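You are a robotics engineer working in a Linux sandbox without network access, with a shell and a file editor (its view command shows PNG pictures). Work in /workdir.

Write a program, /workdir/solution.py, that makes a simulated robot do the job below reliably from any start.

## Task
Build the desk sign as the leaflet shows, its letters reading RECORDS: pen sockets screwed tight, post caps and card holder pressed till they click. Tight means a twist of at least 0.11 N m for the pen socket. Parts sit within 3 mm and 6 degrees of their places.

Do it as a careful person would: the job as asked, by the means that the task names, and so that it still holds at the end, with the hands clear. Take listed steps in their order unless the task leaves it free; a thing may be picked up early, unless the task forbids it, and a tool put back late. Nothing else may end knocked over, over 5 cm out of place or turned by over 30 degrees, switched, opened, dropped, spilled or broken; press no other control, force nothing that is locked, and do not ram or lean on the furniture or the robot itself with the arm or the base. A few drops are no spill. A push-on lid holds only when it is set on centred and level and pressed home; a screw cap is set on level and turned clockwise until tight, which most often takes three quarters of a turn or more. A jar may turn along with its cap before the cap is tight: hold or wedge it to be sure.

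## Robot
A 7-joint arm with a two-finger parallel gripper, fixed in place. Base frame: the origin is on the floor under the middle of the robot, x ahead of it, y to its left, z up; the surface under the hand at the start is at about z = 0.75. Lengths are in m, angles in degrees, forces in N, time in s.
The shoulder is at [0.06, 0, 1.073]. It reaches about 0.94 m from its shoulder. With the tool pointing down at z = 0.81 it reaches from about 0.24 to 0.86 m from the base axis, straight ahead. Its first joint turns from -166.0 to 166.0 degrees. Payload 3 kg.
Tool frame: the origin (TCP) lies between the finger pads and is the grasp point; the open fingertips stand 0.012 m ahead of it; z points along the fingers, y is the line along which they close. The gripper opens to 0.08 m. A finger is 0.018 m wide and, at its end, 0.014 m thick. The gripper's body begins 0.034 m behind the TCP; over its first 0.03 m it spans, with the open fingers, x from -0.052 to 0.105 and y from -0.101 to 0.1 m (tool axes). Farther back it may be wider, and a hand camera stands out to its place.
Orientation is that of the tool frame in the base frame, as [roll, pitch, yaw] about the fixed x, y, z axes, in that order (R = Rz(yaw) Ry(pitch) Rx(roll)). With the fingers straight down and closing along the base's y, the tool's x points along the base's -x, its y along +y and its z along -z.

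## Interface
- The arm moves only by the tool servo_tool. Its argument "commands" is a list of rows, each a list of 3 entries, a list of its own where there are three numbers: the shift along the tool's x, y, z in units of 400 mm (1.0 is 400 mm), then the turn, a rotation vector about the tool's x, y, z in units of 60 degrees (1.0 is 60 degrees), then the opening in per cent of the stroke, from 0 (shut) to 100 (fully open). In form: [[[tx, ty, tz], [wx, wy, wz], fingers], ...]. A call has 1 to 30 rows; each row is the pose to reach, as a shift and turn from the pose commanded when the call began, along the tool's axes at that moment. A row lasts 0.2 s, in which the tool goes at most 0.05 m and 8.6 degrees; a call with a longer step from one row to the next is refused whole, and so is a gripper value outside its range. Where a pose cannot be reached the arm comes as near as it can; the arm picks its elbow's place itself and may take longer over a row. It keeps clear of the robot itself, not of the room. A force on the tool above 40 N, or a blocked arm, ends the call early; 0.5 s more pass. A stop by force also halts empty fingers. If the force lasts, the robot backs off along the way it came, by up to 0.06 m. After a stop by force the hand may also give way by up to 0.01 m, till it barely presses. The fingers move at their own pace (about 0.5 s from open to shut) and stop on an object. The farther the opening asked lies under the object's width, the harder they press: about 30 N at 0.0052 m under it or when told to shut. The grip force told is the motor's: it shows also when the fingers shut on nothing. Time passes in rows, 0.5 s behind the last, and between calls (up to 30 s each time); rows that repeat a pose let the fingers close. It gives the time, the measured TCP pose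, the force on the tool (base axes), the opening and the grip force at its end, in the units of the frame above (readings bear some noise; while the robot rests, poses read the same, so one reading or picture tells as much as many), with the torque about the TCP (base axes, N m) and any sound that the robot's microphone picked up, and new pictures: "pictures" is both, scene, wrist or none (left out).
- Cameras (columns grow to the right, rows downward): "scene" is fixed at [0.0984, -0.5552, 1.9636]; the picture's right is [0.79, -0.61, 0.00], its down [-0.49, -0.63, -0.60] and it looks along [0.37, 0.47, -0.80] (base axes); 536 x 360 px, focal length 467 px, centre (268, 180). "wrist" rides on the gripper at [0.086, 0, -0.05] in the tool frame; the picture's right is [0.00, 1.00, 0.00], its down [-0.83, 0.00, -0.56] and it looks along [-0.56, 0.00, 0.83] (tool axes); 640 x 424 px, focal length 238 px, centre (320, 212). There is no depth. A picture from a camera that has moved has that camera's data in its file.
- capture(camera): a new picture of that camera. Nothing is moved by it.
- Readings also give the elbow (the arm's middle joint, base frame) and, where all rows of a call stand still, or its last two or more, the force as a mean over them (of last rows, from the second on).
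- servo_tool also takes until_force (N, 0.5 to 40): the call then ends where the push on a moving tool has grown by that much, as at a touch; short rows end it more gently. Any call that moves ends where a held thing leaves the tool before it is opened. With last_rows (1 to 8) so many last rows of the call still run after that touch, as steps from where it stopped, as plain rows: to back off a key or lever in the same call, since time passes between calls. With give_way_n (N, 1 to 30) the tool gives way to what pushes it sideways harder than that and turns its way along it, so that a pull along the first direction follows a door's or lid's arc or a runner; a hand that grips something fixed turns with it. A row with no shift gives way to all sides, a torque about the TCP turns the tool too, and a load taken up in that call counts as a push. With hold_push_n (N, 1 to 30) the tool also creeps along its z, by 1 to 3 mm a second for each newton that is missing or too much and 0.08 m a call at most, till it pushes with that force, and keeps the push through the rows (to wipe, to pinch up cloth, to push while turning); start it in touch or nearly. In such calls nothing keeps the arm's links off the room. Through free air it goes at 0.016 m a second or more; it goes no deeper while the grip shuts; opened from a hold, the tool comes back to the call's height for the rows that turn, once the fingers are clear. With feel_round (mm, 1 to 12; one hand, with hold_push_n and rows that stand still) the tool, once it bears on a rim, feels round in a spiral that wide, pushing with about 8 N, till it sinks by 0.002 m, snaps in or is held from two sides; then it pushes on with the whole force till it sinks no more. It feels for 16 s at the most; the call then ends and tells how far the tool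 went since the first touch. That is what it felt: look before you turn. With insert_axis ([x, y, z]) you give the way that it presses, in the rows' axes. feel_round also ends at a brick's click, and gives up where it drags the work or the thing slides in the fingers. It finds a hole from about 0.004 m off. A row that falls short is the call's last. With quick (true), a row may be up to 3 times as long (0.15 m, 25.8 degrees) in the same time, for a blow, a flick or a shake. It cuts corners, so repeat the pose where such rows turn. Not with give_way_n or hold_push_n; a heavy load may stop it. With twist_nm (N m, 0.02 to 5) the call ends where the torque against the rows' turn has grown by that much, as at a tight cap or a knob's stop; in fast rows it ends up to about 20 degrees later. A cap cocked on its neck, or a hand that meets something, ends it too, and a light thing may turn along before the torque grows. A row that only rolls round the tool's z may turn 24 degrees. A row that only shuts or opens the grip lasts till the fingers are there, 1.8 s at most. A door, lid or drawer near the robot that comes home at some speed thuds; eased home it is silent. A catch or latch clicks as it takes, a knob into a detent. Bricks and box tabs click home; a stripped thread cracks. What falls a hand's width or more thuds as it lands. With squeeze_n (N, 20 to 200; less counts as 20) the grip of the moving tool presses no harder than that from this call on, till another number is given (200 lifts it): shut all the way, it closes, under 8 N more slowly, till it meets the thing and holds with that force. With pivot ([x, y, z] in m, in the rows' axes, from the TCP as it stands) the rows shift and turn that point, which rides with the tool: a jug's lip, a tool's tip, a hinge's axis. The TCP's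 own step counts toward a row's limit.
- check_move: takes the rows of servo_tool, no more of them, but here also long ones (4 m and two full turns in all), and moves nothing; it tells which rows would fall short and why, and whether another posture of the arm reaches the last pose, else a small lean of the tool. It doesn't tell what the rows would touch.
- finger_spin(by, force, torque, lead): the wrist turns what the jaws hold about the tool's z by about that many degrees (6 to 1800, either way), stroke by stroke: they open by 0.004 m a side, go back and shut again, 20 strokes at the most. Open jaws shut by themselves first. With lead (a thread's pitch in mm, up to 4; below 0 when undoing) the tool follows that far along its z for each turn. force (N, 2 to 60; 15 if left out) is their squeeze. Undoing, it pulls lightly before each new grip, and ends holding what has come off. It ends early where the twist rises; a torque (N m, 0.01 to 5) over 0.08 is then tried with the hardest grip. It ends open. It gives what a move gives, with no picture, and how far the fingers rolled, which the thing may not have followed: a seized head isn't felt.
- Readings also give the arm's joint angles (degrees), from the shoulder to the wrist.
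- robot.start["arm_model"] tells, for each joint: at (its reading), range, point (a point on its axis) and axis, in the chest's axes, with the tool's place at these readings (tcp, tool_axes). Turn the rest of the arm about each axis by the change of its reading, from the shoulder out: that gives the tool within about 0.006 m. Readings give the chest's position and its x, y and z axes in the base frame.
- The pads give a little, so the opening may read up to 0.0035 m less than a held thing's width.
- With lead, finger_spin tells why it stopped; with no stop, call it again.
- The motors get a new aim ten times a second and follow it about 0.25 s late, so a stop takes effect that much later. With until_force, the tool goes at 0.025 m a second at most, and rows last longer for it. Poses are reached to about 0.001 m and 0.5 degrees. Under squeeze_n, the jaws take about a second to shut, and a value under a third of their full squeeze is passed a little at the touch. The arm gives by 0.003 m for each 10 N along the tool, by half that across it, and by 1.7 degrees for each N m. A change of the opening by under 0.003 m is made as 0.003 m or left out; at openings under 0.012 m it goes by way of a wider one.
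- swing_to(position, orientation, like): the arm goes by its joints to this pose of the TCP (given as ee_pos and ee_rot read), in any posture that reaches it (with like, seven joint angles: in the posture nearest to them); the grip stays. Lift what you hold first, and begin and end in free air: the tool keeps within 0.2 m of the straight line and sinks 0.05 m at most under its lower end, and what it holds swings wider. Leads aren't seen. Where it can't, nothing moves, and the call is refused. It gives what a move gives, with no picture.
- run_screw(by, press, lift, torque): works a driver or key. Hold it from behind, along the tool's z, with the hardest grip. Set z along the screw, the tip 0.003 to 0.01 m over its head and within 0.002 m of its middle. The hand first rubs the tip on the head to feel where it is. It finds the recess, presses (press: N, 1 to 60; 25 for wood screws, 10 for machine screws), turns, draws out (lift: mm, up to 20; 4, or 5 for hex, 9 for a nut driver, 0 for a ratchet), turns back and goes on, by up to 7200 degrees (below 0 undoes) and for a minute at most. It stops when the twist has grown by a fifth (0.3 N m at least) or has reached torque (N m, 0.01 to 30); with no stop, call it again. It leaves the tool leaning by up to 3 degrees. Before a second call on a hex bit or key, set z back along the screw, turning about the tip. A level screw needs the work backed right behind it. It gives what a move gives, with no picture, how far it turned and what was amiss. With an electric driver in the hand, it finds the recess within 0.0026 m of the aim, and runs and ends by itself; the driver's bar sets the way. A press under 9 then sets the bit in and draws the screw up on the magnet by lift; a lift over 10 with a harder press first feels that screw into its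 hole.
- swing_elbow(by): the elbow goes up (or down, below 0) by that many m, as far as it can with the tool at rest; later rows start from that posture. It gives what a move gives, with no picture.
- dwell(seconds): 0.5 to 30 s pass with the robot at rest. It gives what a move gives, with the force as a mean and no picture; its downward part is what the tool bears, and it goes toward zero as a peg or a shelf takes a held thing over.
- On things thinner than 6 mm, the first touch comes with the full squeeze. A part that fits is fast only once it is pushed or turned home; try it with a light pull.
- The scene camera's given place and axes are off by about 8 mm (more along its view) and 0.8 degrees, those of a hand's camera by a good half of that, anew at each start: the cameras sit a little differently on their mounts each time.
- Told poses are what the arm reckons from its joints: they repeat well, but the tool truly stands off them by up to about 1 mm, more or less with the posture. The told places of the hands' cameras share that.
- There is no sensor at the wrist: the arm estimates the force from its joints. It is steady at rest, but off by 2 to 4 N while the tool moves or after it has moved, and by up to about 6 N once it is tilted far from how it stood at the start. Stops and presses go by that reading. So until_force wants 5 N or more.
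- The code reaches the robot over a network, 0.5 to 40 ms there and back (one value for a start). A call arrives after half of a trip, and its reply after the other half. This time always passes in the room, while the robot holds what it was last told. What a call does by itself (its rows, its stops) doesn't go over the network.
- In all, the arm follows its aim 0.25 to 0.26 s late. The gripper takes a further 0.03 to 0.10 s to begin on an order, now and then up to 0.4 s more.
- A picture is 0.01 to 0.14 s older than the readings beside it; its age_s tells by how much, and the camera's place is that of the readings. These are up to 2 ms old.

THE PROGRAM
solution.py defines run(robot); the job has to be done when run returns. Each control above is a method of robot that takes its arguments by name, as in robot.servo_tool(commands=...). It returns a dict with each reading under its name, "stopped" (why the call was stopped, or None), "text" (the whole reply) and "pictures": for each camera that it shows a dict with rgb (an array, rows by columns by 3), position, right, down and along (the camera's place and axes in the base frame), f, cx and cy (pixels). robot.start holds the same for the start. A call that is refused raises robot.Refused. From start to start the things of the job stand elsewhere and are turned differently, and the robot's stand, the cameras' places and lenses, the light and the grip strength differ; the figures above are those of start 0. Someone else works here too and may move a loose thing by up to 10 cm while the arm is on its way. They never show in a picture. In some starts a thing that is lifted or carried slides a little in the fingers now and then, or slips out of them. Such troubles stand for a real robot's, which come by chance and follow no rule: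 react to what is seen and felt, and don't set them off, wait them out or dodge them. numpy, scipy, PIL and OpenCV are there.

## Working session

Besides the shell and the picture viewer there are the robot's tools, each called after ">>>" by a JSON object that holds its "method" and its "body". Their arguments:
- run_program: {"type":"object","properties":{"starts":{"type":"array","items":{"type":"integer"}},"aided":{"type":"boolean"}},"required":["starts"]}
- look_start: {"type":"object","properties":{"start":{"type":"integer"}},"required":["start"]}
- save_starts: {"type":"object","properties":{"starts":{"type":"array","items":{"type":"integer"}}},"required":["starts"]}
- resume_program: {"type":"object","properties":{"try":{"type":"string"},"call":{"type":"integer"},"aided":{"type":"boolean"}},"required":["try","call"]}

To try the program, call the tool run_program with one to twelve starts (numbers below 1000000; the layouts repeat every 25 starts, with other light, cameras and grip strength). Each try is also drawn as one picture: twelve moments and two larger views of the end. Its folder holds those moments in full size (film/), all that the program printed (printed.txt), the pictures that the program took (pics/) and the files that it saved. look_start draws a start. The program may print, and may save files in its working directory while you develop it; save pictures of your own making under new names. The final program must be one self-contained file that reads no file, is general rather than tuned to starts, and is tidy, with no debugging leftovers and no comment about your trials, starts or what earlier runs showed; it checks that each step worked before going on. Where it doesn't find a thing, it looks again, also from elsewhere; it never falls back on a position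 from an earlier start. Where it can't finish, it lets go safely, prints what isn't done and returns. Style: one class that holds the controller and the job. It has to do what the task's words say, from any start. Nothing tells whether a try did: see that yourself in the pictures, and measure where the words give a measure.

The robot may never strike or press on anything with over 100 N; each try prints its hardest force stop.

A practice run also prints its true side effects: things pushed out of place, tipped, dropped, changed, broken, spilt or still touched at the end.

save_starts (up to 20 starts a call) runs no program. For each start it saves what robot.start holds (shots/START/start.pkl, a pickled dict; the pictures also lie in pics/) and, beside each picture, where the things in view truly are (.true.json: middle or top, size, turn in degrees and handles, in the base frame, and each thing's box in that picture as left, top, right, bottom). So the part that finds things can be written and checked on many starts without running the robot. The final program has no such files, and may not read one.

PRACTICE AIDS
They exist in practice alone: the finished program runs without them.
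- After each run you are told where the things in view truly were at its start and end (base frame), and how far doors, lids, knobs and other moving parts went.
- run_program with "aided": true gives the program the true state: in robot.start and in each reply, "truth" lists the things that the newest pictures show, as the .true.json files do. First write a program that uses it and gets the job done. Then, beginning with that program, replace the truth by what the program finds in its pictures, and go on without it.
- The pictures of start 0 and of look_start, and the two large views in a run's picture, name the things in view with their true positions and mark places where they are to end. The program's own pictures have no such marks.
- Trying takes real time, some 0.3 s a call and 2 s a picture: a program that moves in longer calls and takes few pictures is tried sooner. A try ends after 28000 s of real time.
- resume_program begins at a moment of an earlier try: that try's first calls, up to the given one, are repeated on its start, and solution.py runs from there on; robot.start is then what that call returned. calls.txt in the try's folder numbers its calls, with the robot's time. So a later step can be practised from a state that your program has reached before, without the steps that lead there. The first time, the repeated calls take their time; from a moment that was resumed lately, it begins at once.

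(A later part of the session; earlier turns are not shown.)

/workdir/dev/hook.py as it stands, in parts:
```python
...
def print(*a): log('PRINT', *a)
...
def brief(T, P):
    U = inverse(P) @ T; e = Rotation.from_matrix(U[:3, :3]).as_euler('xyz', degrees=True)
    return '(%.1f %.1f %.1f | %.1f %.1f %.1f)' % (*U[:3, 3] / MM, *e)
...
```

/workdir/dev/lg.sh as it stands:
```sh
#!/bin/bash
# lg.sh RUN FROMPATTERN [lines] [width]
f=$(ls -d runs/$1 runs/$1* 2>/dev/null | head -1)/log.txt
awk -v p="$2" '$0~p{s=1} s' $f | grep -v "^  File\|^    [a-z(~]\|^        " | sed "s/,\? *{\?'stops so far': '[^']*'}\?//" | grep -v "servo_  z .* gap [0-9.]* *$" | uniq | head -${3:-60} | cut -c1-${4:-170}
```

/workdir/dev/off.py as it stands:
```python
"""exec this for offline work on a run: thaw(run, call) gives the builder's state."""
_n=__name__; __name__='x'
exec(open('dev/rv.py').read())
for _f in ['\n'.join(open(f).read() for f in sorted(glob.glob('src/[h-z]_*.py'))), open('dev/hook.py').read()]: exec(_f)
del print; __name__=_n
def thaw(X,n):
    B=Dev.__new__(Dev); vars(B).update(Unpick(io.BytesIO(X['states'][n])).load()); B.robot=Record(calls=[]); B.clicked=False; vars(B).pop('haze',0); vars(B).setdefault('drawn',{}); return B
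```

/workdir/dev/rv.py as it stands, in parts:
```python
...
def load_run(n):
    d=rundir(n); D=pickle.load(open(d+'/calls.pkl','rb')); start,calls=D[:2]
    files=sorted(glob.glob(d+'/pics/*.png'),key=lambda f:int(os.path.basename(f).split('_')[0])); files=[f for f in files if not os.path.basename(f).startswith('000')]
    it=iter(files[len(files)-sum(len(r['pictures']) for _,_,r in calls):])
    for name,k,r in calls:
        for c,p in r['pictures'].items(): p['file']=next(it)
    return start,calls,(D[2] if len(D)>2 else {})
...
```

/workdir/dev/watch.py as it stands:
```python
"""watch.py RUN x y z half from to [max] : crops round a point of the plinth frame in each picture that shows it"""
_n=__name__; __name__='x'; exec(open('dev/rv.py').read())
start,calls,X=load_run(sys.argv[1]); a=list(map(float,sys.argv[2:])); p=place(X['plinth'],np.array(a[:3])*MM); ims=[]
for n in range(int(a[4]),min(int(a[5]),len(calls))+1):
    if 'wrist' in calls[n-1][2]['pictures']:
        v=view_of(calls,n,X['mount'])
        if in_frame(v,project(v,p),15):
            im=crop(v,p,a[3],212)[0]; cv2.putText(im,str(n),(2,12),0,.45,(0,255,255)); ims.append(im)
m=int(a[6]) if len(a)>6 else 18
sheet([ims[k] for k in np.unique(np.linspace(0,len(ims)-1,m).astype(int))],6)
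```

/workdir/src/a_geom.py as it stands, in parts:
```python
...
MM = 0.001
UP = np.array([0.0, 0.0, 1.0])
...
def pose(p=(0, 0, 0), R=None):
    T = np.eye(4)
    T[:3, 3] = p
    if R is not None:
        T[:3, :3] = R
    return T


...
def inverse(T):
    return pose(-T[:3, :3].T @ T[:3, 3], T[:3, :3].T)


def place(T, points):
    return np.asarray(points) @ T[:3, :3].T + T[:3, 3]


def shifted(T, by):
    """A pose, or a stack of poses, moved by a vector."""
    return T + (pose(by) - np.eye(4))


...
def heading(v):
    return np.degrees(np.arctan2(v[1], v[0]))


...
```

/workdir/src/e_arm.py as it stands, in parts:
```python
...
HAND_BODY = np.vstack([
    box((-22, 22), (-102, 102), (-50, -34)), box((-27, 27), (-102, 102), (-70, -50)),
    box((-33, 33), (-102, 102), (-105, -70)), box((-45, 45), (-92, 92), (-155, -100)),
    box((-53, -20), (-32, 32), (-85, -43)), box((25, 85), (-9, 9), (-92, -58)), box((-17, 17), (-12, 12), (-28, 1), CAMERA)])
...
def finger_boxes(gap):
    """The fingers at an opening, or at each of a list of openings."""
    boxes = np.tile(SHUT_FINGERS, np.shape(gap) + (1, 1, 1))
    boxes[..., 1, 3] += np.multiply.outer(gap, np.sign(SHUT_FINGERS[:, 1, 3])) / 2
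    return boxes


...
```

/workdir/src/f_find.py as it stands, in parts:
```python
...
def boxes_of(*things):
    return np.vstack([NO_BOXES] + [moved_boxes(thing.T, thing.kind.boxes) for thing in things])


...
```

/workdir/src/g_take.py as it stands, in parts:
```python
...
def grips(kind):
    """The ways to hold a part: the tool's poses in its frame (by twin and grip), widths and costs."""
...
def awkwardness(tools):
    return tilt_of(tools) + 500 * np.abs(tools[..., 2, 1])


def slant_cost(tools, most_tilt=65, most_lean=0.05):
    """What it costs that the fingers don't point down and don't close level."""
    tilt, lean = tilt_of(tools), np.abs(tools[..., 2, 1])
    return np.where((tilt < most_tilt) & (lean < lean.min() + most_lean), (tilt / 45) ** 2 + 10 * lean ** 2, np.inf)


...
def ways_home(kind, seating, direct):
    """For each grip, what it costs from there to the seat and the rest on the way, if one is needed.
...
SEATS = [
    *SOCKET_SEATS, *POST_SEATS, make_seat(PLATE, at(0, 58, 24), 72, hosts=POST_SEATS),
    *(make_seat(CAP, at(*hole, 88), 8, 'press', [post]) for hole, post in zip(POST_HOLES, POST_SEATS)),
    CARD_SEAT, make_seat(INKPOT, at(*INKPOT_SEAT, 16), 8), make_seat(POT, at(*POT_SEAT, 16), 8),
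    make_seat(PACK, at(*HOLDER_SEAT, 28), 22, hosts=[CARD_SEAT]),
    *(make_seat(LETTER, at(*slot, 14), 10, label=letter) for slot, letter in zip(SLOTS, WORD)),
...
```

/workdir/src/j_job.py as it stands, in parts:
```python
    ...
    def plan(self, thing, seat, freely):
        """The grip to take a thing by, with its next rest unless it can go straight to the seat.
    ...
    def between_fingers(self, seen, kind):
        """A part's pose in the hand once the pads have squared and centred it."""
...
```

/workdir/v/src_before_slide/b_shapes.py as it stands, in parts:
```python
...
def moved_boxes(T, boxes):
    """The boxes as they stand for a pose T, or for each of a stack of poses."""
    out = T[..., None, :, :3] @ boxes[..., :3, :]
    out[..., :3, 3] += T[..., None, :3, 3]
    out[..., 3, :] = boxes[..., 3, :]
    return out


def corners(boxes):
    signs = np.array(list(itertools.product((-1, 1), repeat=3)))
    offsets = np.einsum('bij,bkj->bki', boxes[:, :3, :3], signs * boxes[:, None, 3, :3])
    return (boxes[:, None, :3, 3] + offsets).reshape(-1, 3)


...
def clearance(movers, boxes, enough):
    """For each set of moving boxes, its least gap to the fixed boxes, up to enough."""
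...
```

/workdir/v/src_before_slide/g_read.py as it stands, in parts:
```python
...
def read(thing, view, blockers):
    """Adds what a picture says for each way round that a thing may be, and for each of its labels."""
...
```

View /workdir/v/a.png

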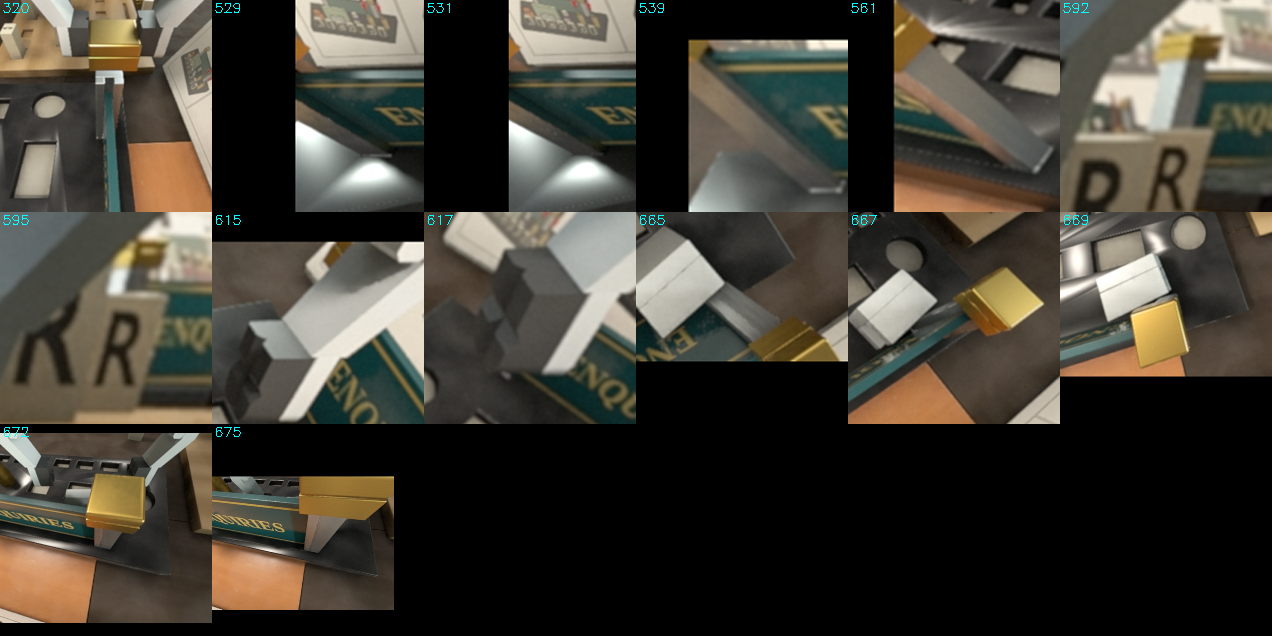

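```bash
cd /workdir; ls runs/022_start0/film; cat > dev/cl.py <<'EOF'
"""cl.py RUN from to : the calls, with the tool in the plinth's frame"""
_n=__name__; __name__='x'; exec(open('dev/rv.py').read())
start,calls,X=load_run(sys.argv[1]); P=inverse(X['plinth'])
for n in range(int(sys.argv[2]),min(int(sys.argv[3]),len(calls))+1):
    name,k,r=calls[n-1]
    if 'ee_pos' in r:
        U=P@pose(r['ee_pos'],Rotation.from_euler('xyz',r['ee_rot'],degrees=True).as_matrix()); y=heading(-U[:3,0]); t=np.degrees(np.arccos(-U[2,2].clip(-1,1)))
        print(n,name[:7],len(k.get('commands',[])),'t%.0f'%r['time_s'],'(%.0f %.0f %.0f) yaw %.0f tilt %.0f'%(*U[:3,3]/MM,y,t),r['ft_force'],'gap %.1f'%(r['finger_gap']*1000),(r['stopped'] or '')[:50],r.get('heard',''))
EOF
python dev/cl.py 022_start0 674 684; python dev/cl.py 022_start0 766 790
```

```text
00_0s.png
01_34s.png
02_60s.png
03_130s.png
04_185s.png
05_338s.png
06_420s.png
07_676s.png
08_941s.png
09_1237s.png
10_1373s.png
11_1558s.png
674 servo_t 6 t1410 (-65 17 51) yaw -77 tilt 13 [-2.2, 1.6, 2.2] gap 66.7  
676 servo_t 2 t1411 (-65 18 51) yaw -77 tilt 13 [-1.5, 0.7, 2.6] gap 50.5  
677 servo_t 3 t1412 (-65 17 65) yaw -77 tilt 13 [-2.2, 1.0, 0.3] gap 50.5  
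678 servo_t 3 t1414 (-65 17 75) yaw -77 tilt 13 [-0.7, -0.1, 0.0] gap 50.5  
679 servo_t 23 t1419 (159 -98 151) yaw 151 tilt 12 [-0.1, 0.4, 0.9] gap 49.9  
680 servo_t 23 t1424 (416 -231 150) yaw -3 tilt 12 [-0.2, 1.2, -0.7] gap 49.9  
681 servo_t 7 t1426 (487 -268 150) yaw -45 tilt 11 [0.0, 0.8, -1.1] gap 49.9  
682 servo_t 4 t1428 (486 -267 48) yaw -45 tilt 12 [-1.7, -0.1, 0.1] gap 49.9  
684 servo_t 2 t1428 (488 -267 33) yaw -45 tilt 14 [-1.7, 0.8, 1.2] gap 49.9  
766 servo_t 26 t1524 (479 -259 22) yaw 104 tilt 3 [0.5, -0.4, 0.4] gap 51.3 stopped in row 8: the force on the tool changed by 
767 servo_t 2 t1525 (479 -259 22) yaw 104 tilt 3 [0.4, -0.2, 0.6] gap 59.2  
768 servo_t 6 t1526 (478 -259 62) yaw 104 tilt 3 [-1.5, -0.4, -0.5] gap 59.2  
770 servo_t 8 t1529 (361 -103 93) yaw 75 tilt 0 [-0.5, -1.9, 0.1] gap 80.0  
771 servo_t 3 t1530 (363 -103 46) yaw 75 tilt 0 [0.7, 0.3, -1.2] gap 80.0  
772 servo_t 2 t1531 (361 -102 46) yaw 75 tilt 0 [-1.4, -0.5, -0.7] gap 80.0  
773 servo_t 27 t1537 (362 -102 26) yaw 75 tilt 0 [-0.3, -0.2, 2.0] gap 80.0 stopped in row 24: the force on the tool changed b 
774 servo_t 6 t1539 (362 -102 26) yaw 75 tilt 0 [-7.5, 3.9, 22.0] gap 79.8  
775 servo_t 20 t1543 (364 18 26) yaw 75 tilt 0 [-2.0, -0.5, 23.1] gap 79.8  
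776 servo_t 2 t1544 (363 17 26) yaw 75 tilt 0 [2.0, -2.9, 4.5] gap 80.0  
777 servo_t 4 t1545 (363 16 73) yaw 75 tilt 0 [0.2, 0.3, 0.7] gap 80.0  
778 servo_t 8 t1548 (341 44 190) yaw 75 tilt 15 [-1.0, -0.4, 0.9] gap 80.0  
780 servo_t 2 t1550 (341 44 190) yaw 75 tilt 15 [-1.0, -0.3, 0.9] gap 80.0  
781 servo_t 4 t1551 (341 44 230) yaw 75 tilt 15 [-0.1, -0.6, -0.5] gap 80.0  
782 servo_t 2 t1553 (341 44 230) yaw 75 tilt 15 [-0.2, -0.6, -0.4] gap 80.0  
783 servo_t 4 t1554 (341 44 270) yaw 75 tilt 15 [0.1, 0.0, -1.3] gap 80.0  
784 servo_t 13 t1557 (1 -201 271) yaw 90 tilt 0 [-1.2, -0.6, 0.7] gap 80.0  
785 servo_t 2 t1558 (-0 -201 251) yaw 90 tilt 0 [-1.9, -0.3, 0.9] gap 80.0  
```

```bash
cd /workdir; python dev/rv.py 022_start0 full=1 dots=0 672 675; python - <<'EOF'
from PIL import Image
a=Image.open('/workdir/v/a.png'); b=Image.open('/workdir/runs/022_start0/film/11_1558s.png'); print(b.size)
EOF
cat > dev/u8.py <<'EOF'
exec(open('dev/off.py').read())
start,calls,X=load_run('022_start0'); B=thaw(X,669); B2=None
r=calls[676-1][2]; T=pose(r['ee_pos'],Rotation.from_euler('xyz',r['ee_rot'],degrees=True).as_matrix())
cap=B.seated[SEATS[5]]; print(brief(cap.T,B.site)); print(np.round(place(inverse(T),corners(boxes_of(cap)))/MM))
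for up in (0,10,20,30,40,60,80):
    U=shifted(T,up*MM*UP); print(up,[round(clearance(moved_boxes(U[None],b[None]),boxes_of(cap,B.seated[SEATS[2]]),.05)[0]/MM) for b in np.vstack([HAND_BODY,finger_boxes(.05)])])
EOF
python dev/u8.py
```

```text
(640, 400)Traceback (most recent call last):
  File "/workdir/dev/u8.py", line 2, in <module>
    start,calls,X=load_run('022_start0'); B=thaw(X,669); B2=None
                                            ~~~~^^^^^^^
  File "<string>", line 7, in thaw
KeyError: 669
```

View /workdir/v/a.png

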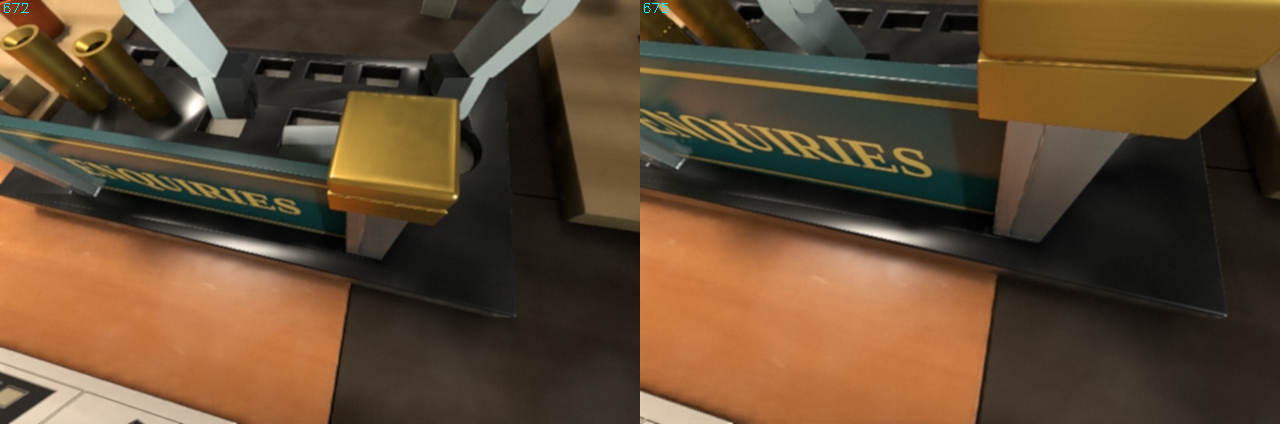

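```bash
cd /workdir; dev/lg.sh 022_start2 "STEP #19[0-9]" 42 165 | grep -v "until_for=9"; echo; grep -n "TAKE\|PRINT\|FOUND" runs/022_start4/log.txt | cut -c1-190 | sed -n 8,18p; echo;  grep -n "TAKE\|PRINT\|FOUND\|FORGET\|SLIDE\|SURVEY" runs/022_start12/log.txt | cut -c1-260 | grep -v "home cpu"
```

```text
STEP #192 2 post  
  TAKE #192 post   (-371.3 56.9 8.0 | 0.0 -0.0 -0.8) tool (-371.3 56.9 69.0 | -180.0 -0.0 -0.8) open 24 cost 0.1 home cpu 28
   refit #195 post 0.83 (-371.0 57.3 8.0 | 0.0 -0.0 -0.8) [0.3 0.4 0.0 | 0.0 0.0 -0.0] [ 3.8 -0. ]
   refit #198 post 0.80 (-372.0 57.0 8.0 | 0.0 -0.0 -0.9) [-1.0 -0.2 -0.0 | 0.0 0.0 -0.1] [ 5. -0.]
  OVER #201
   hold #205 0.84 [0.2 0.5 0.4 | 0.0 0.3 -0.0]
   follow #205 plinth 0.70 [-0.1 0.2 -0.0 | 0.0 -0.0 0.1]
   seat [-0.1 -0.1 -0.0 | -0.0 -0.0 -0.0]
     #208 servo_ until_for=7 z 68.5 F [-1.1, -0.7, 4.6] gap 18.0  
   inserted #208 [0.0 -0.2 -0.6 | -0.1 -0.1 0.2]
   follow #212 plinth 0.74 [0.5 -0.4 0.0 | -0.0 0.0 -0.2]
   refit #212 post 0.95 (-89.7 57.8 8.0 | -0.0 -0.0 -0.6) [0.4 0.1 0.0 | -0.0 -0.0 -0.0] [ 7.9 -0. ]
   misfit 0.14
STEP #212 3 post  
  TAKE #212 post   (-426.2 57.3 8.0 | 0.0 -0.0 -1.3) tool (-426.2 57.3 69.0 | -180.0 -0.0 -1.3) open 24 cost 0.1 home cpu 28
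   refit #215 post 0.81 (-425.9 57.4 8.0 | 0.0 -0.0 -0.2) [0.3 0.1 0.0 | 0.0 0.0 1.1] [3.9 0. ]
   refit #218 post 0.83 (-427.1 57.4 8.0 | 0.0 -0.0 -0.3) [-1.2 -0.0 -0.0 | 0.0 0.0 -0.1] [5.3 0. ]
  OVER #221
     #222 servo_  z 172.8 F [-1.1, -0.5, 0.7] gap 0.0 row 14: the held thing left the tool {'heard': 'thud'}
  FORGET #222 post (-211.8 57.2 112.3 | -0.1 0.1 -75.3)
PRINT the post slipped out
STEP #224 3 post  
   follow #233 plinth 0.00 [0.0 0.0 0.0 | 0.0 0.0 0.0]
   follow #233 tray 0.81 [0.3 -0.3 -0.0 | 0.0 -0.0 0.0]
   follow #233 tray 0.00 [0.0 0.0 0.0 | 0.0 0.0 0.0]
   follow #270 plinth 0.51 [-0.7 -0.3 0.0 | 0.0 0.0 -0.1]
   follow #270 tray 0.71 [-0.5 0.5 -0.0 | 0.0 0.0 0.0]
   follow #270 tray 0.62 [0.1 0.1 -0.0 | -0.0 -0.0 -0.1]
  SEEK #270 post 1 -> 1
PRINT no post is to be seen
STEP #272 3 post  
   follow #281 plinth 0.00 [0.0 0.0 0.0 | 0.0 0.0 0.0]
   follow #281 tray 0.80 [0.3 -0.5 -0.0 | 0.0 -0.0 -0.0]
   follow #281 tray 0.00 [0.0 0.0 0.0 | 0.0 0.0 0.0]
   follow #317 plinth 0.52 [0.0 0.2 -0.0 | 0.0 0.0 0.0]
   follow #317 tray 0.72 [-0.2 0.6 -0.0 | 0.0 -0.0 -0.0]
   follow #317 tray 0.63 [-0.1 0.2 -0.0 | -0.0 -0.0 0.0]
  SEEK #317 post 1 -> 1
PRINT no post is to be seen
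STEP #319 3 post  

79:  TAKE #186 post   (-353.6 71.7 8.0 | 0.0 0.0 -13.9) tool (-353.6 71.7 69.0 | -180.0 0.0 -13.9) open 24 cost 0.1 home cpu 28
93:  TAKE #205 name plate None (-304.6 114.1 8.0 | 0.0 0.0 -12.0) tool (-284.1 109.7 42.0 | -180.0 0.0 -12.0) open 11 cost 0.3 home cpu 28
110:  TAKE #226 post cap   (-226.7 44.4 14.0 | -0.0 0.0 168.3) tool (-226.7 44.4 29.0 | -180.0 0.0 -101.7) open 31 cost 1.0 home cpu 29
130:  TAKE #252 post cap   (-375.2 166.8 12.5 | 90.0 0.0 146.1) tool (-372.0 171.4 18.1 | -179.7 -14.8 60.9) open 32 cost 10.5 rough cpu 33
134:PRINT the post cap cannot be put down so
139:  TAKE #269 post cap   (-443.1 -186.1 12.5 | 90.0 0.0 149.5) tool (-439.0 -179.3 17.8 | 179.7 -7.6 -123.2) open 32 cost 10.3 rough cpu 41
143:PRINT the post cap cannot be put down so
148:  TAKE #287 post cap   (-442.9 -186.4 12.5 | 90.0 0.0 151.0) tool (-439.0 -179.5 17.8 | 179.7 -7.6 -121.7) open 32 cost 10.3 rough cpu 48
152:PRINT the post cap cannot be put down so
157:  TAKE #304 post cap   (-443.0 -187.2 12.5 | 90.0 0.0 151.9) tool (-439.2 -180.2 17.8 | 179.7 -7.6 -120.8) open 32 cost 10.3 rough cpu 56
161:PRINT the post cap cannot be put down so

1:SURVEY #51 plinth [ 0.6845 -0.0389  0.75  ] -89.94 d pack:0.85 ue pen:0.85 letter:0.83 ed pen:0.80 letter:0.79 letter:0.79 letter:0.78 letter:0.74 letter:0.73 post:0.67 post:0.67  plate:0.41 letter:0.90 st cap:0.76 socket:0.76 inkpot:0.72 holder:0.71 st cap:
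4:  SLIDE #55 tray (322.2 1.3 -0.0 | -0.0 -0.0 3.7) by [   0. -170.   -0.] tool (302.2 0.0 26.0 | -180.0 0.0 -105.1) cost 13.4
10:  TAKE #64 pen socket   (406.2 -141.2 24.9 | -90.0 0.0 -115.7) tool (438.6 -156.9 31.8 | -180.0 30.0 -25.7) open 28 cost 6.5 aside cpu 20
34:  TAKE #106 pen socket   (338.1 137.6 10.9 | 90.0 -0.0 90.1) tool (362.1 133.6 17.8 | -180.0 30.0 -89.9) open 54 cost 14.2 aside cpu 22
42:  TAKE #124 pen socket   (-377.4 -236.3 10.9 | 90.0 30.0 134.7) tool (-350.4 -209.6 21.3 | -180.0 30.0 44.7) open 28 cost 7.3 aside cpu 22
129:  TAKE #243 post cap   (-346.1 146.1 6.0 | 30.2 2.3 173.0) tool (-346.6 146.5 21.5 | 176.8 -19.7 89.0) open 34 cost 11.1 rough cpu 28
330:  FORGET #525 blue pen (358.7 -81.7 17.4 | -1.9 -6.9 4.1)
331:PRINT the fingers did not close on the blue pen
340:PRINT no blue pen is to be seen
349:PRINT no blue pen is to be seen
358:PRINT no blue pen is to be seen
367:PRINT no blue pen is to be seen
368:  SLIDE #725 tray (323.2 -167.4 -0.1 | 0.0 -0.0 4.0) by [ -1. 169.   0.] tool (323.1 -167.4 25.9 | -180.0 0.0 -105.1) cost 6.7
373:PRINT not done: blue pen
```

```bash
cd /workdir; cat > dev/u8.py <<'EOF'
exec(open('dev/off.py').read())
import warnings; warnings.simplefilter('ignore')
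for run,n,si in (('022_start4',269,6),('022_start0',688,7)):
    start,calls,X=load_run(run); B=thaw(X,n); se=SEATS[si]; t=B.last
    g=B.plan(t,se,True); print(run,brief(t.T,B.site),g.cost,g.rough,'side',brief(g.then.side,np.eye(4)),'stop %.1f'%g.then.cost)
    options=grips(t.kind); seating=6*slant_cost(options.T,se.most_tilt)
    for s in ways_home(t.kind,seating.min(0),True)[2]: print('   ',brief(s.side,np.eye(4)),'%.1f'%s.cost)
    B.gap=[f.width for f in t.kind.faces][-1]; B.tool=t.T@g.T; t.in_hand=B.between_fingers(inverse(g.T),t.kind); B.held=t
    sides=g.then.side@t.kind.twins; print(awkwardness(sides@inverse(t.in_hand)), brief(t.in_hand,np.eye(4)))
EOF
python dev/u8.py
```

```text
022_start4 (-443.1 -186.1 12.5 | 90.0 0.0 149.5) 10.295962437918597 True side (0.0 0.0 0.0 | 0.0 0.0 0.0) stop 4.0
    (0.0 0.0 0.0 | 0.0 0.0 0.0) 4.0
    (0.0 7.0 12.5 | 90.0 0.0 0.0) inf
    (0.0 -7.0 12.5 | -90.0 0.0 0.0) inf
    (-7.0 0.0 12.5 | -0.0 90.0 0.0) inf
    (7.0 0.0 12.5 | 0.0 -90.0 0.0) inf
    (0.0 0.0 14.0 | 180.0 0.0 0.0) inf
[82.43619247 82.43619247 82.43619247 82.43619247] (7.2 -0.0 6.3 | -97.6 -0.0 90.0)
022_start0 (492.8 -275.2 15.0 | 90.0 -0.0 -136.3) 13.796061933489037 True side (0.0 0.0 0.0 | 0.0 0.0 0.0) stop 5.7
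    (0.0 0.0 0.0 | 0.0 0.0 0.0) 3.0
    (0.0 17.0 15.0 | 90.0 0.0 0.0) 24.9
    (0.0 -17.0 15.0 | -90.0 0.0 0.0) 24.9
    (-17.0 0.0 25.0 | -0.0 90.0 0.0) 8.8
    (17.0 0.0 25.0 | 0.0 -90.0 0.0) 8.8
    (0.0 0.0 34.0 | 180.0 0.0 0.0) 15.5
[87.36573552 87.36573552] (16.9 -0.0 6.1 | -92.7 -0.0 90.0)
```

```bash
cd /workdir; python dev/watch.py 022_start2 -242 55 58 75 224 272 6; cp v/a.png v/b.png; dev/lg.sh 022_start12 "STEP #5[01][0-9] 19" 16 170; python dev/watch.py 022_start12 362 -84 70 90 505 560 12; python - <<'EOF'
from PIL import Image
import numpy as np
a,b=(np.array(Image.open(f'/workdir/v/{n}.png')) for n in 'ab'); Image.fromarray(np.vstack([b,a])).save('/workdir/v/a.png')
EOF
```

```text
STEP #516 19 blue pen  
  TAKE #516 blue pen None (356.8 -79.7 17.4 | 0.6 -1.3 3.9) tool (354.5 -81.0 121.4 | 179.9 -1.4 33.9) open 16 cost 0.7 home cpu 38
   refit #520 blue pen 0.47 (354.3 -82.8 17.4 | -3.0 -6.8 4.1) [-9.1 0.6 -0.5 | -3.2 -5.7 0.0] [0. 0.]
     #522 servo_ until_for=9 z 120.9 F [-0.9, 0.9, 1.8] gap 23.7  
   refit #523 blue pen 0.37 (358.7 -81.7 17.4 | -1.9 -6.9 4.1) [4.3 -0.1 0.0 | 1.1 -0.1 0.1] [0. 0.]
  FORGET #525 blue pen (358.7 -81.7 17.4 | -1.9 -6.9 4.1)
PRINT the fingers did not close on the blue pen
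STEP #527 19 blue pen  
   follow #536 plinth 0.67 [0.4 0.0 0.0 | -0.0 0.0 0.0]
   follow #536 tray 0.00 [0.0 0.0 0.0 | 0.0 0.0 0.0]
   follow #536 tray 0.74 [0.1 0.7 -0.0 | 0.0 -0.0 0.1]
   follow #575 plinth 0.67 [-0.3 0.4 -0.0 | 0.0 0.0 -0.3]
   follow #575 tray 0.73 [-0.7 -0.2 -0.0 | 0.0 -0.0 -0.1]
   follow #575 tray 0.68 [0.2 -0.2 -0.0 | -0.0 -0.0 0.1]
  SEEK #575 blue pen 1 -> 1
PRINT no blue pen is to be seen
```

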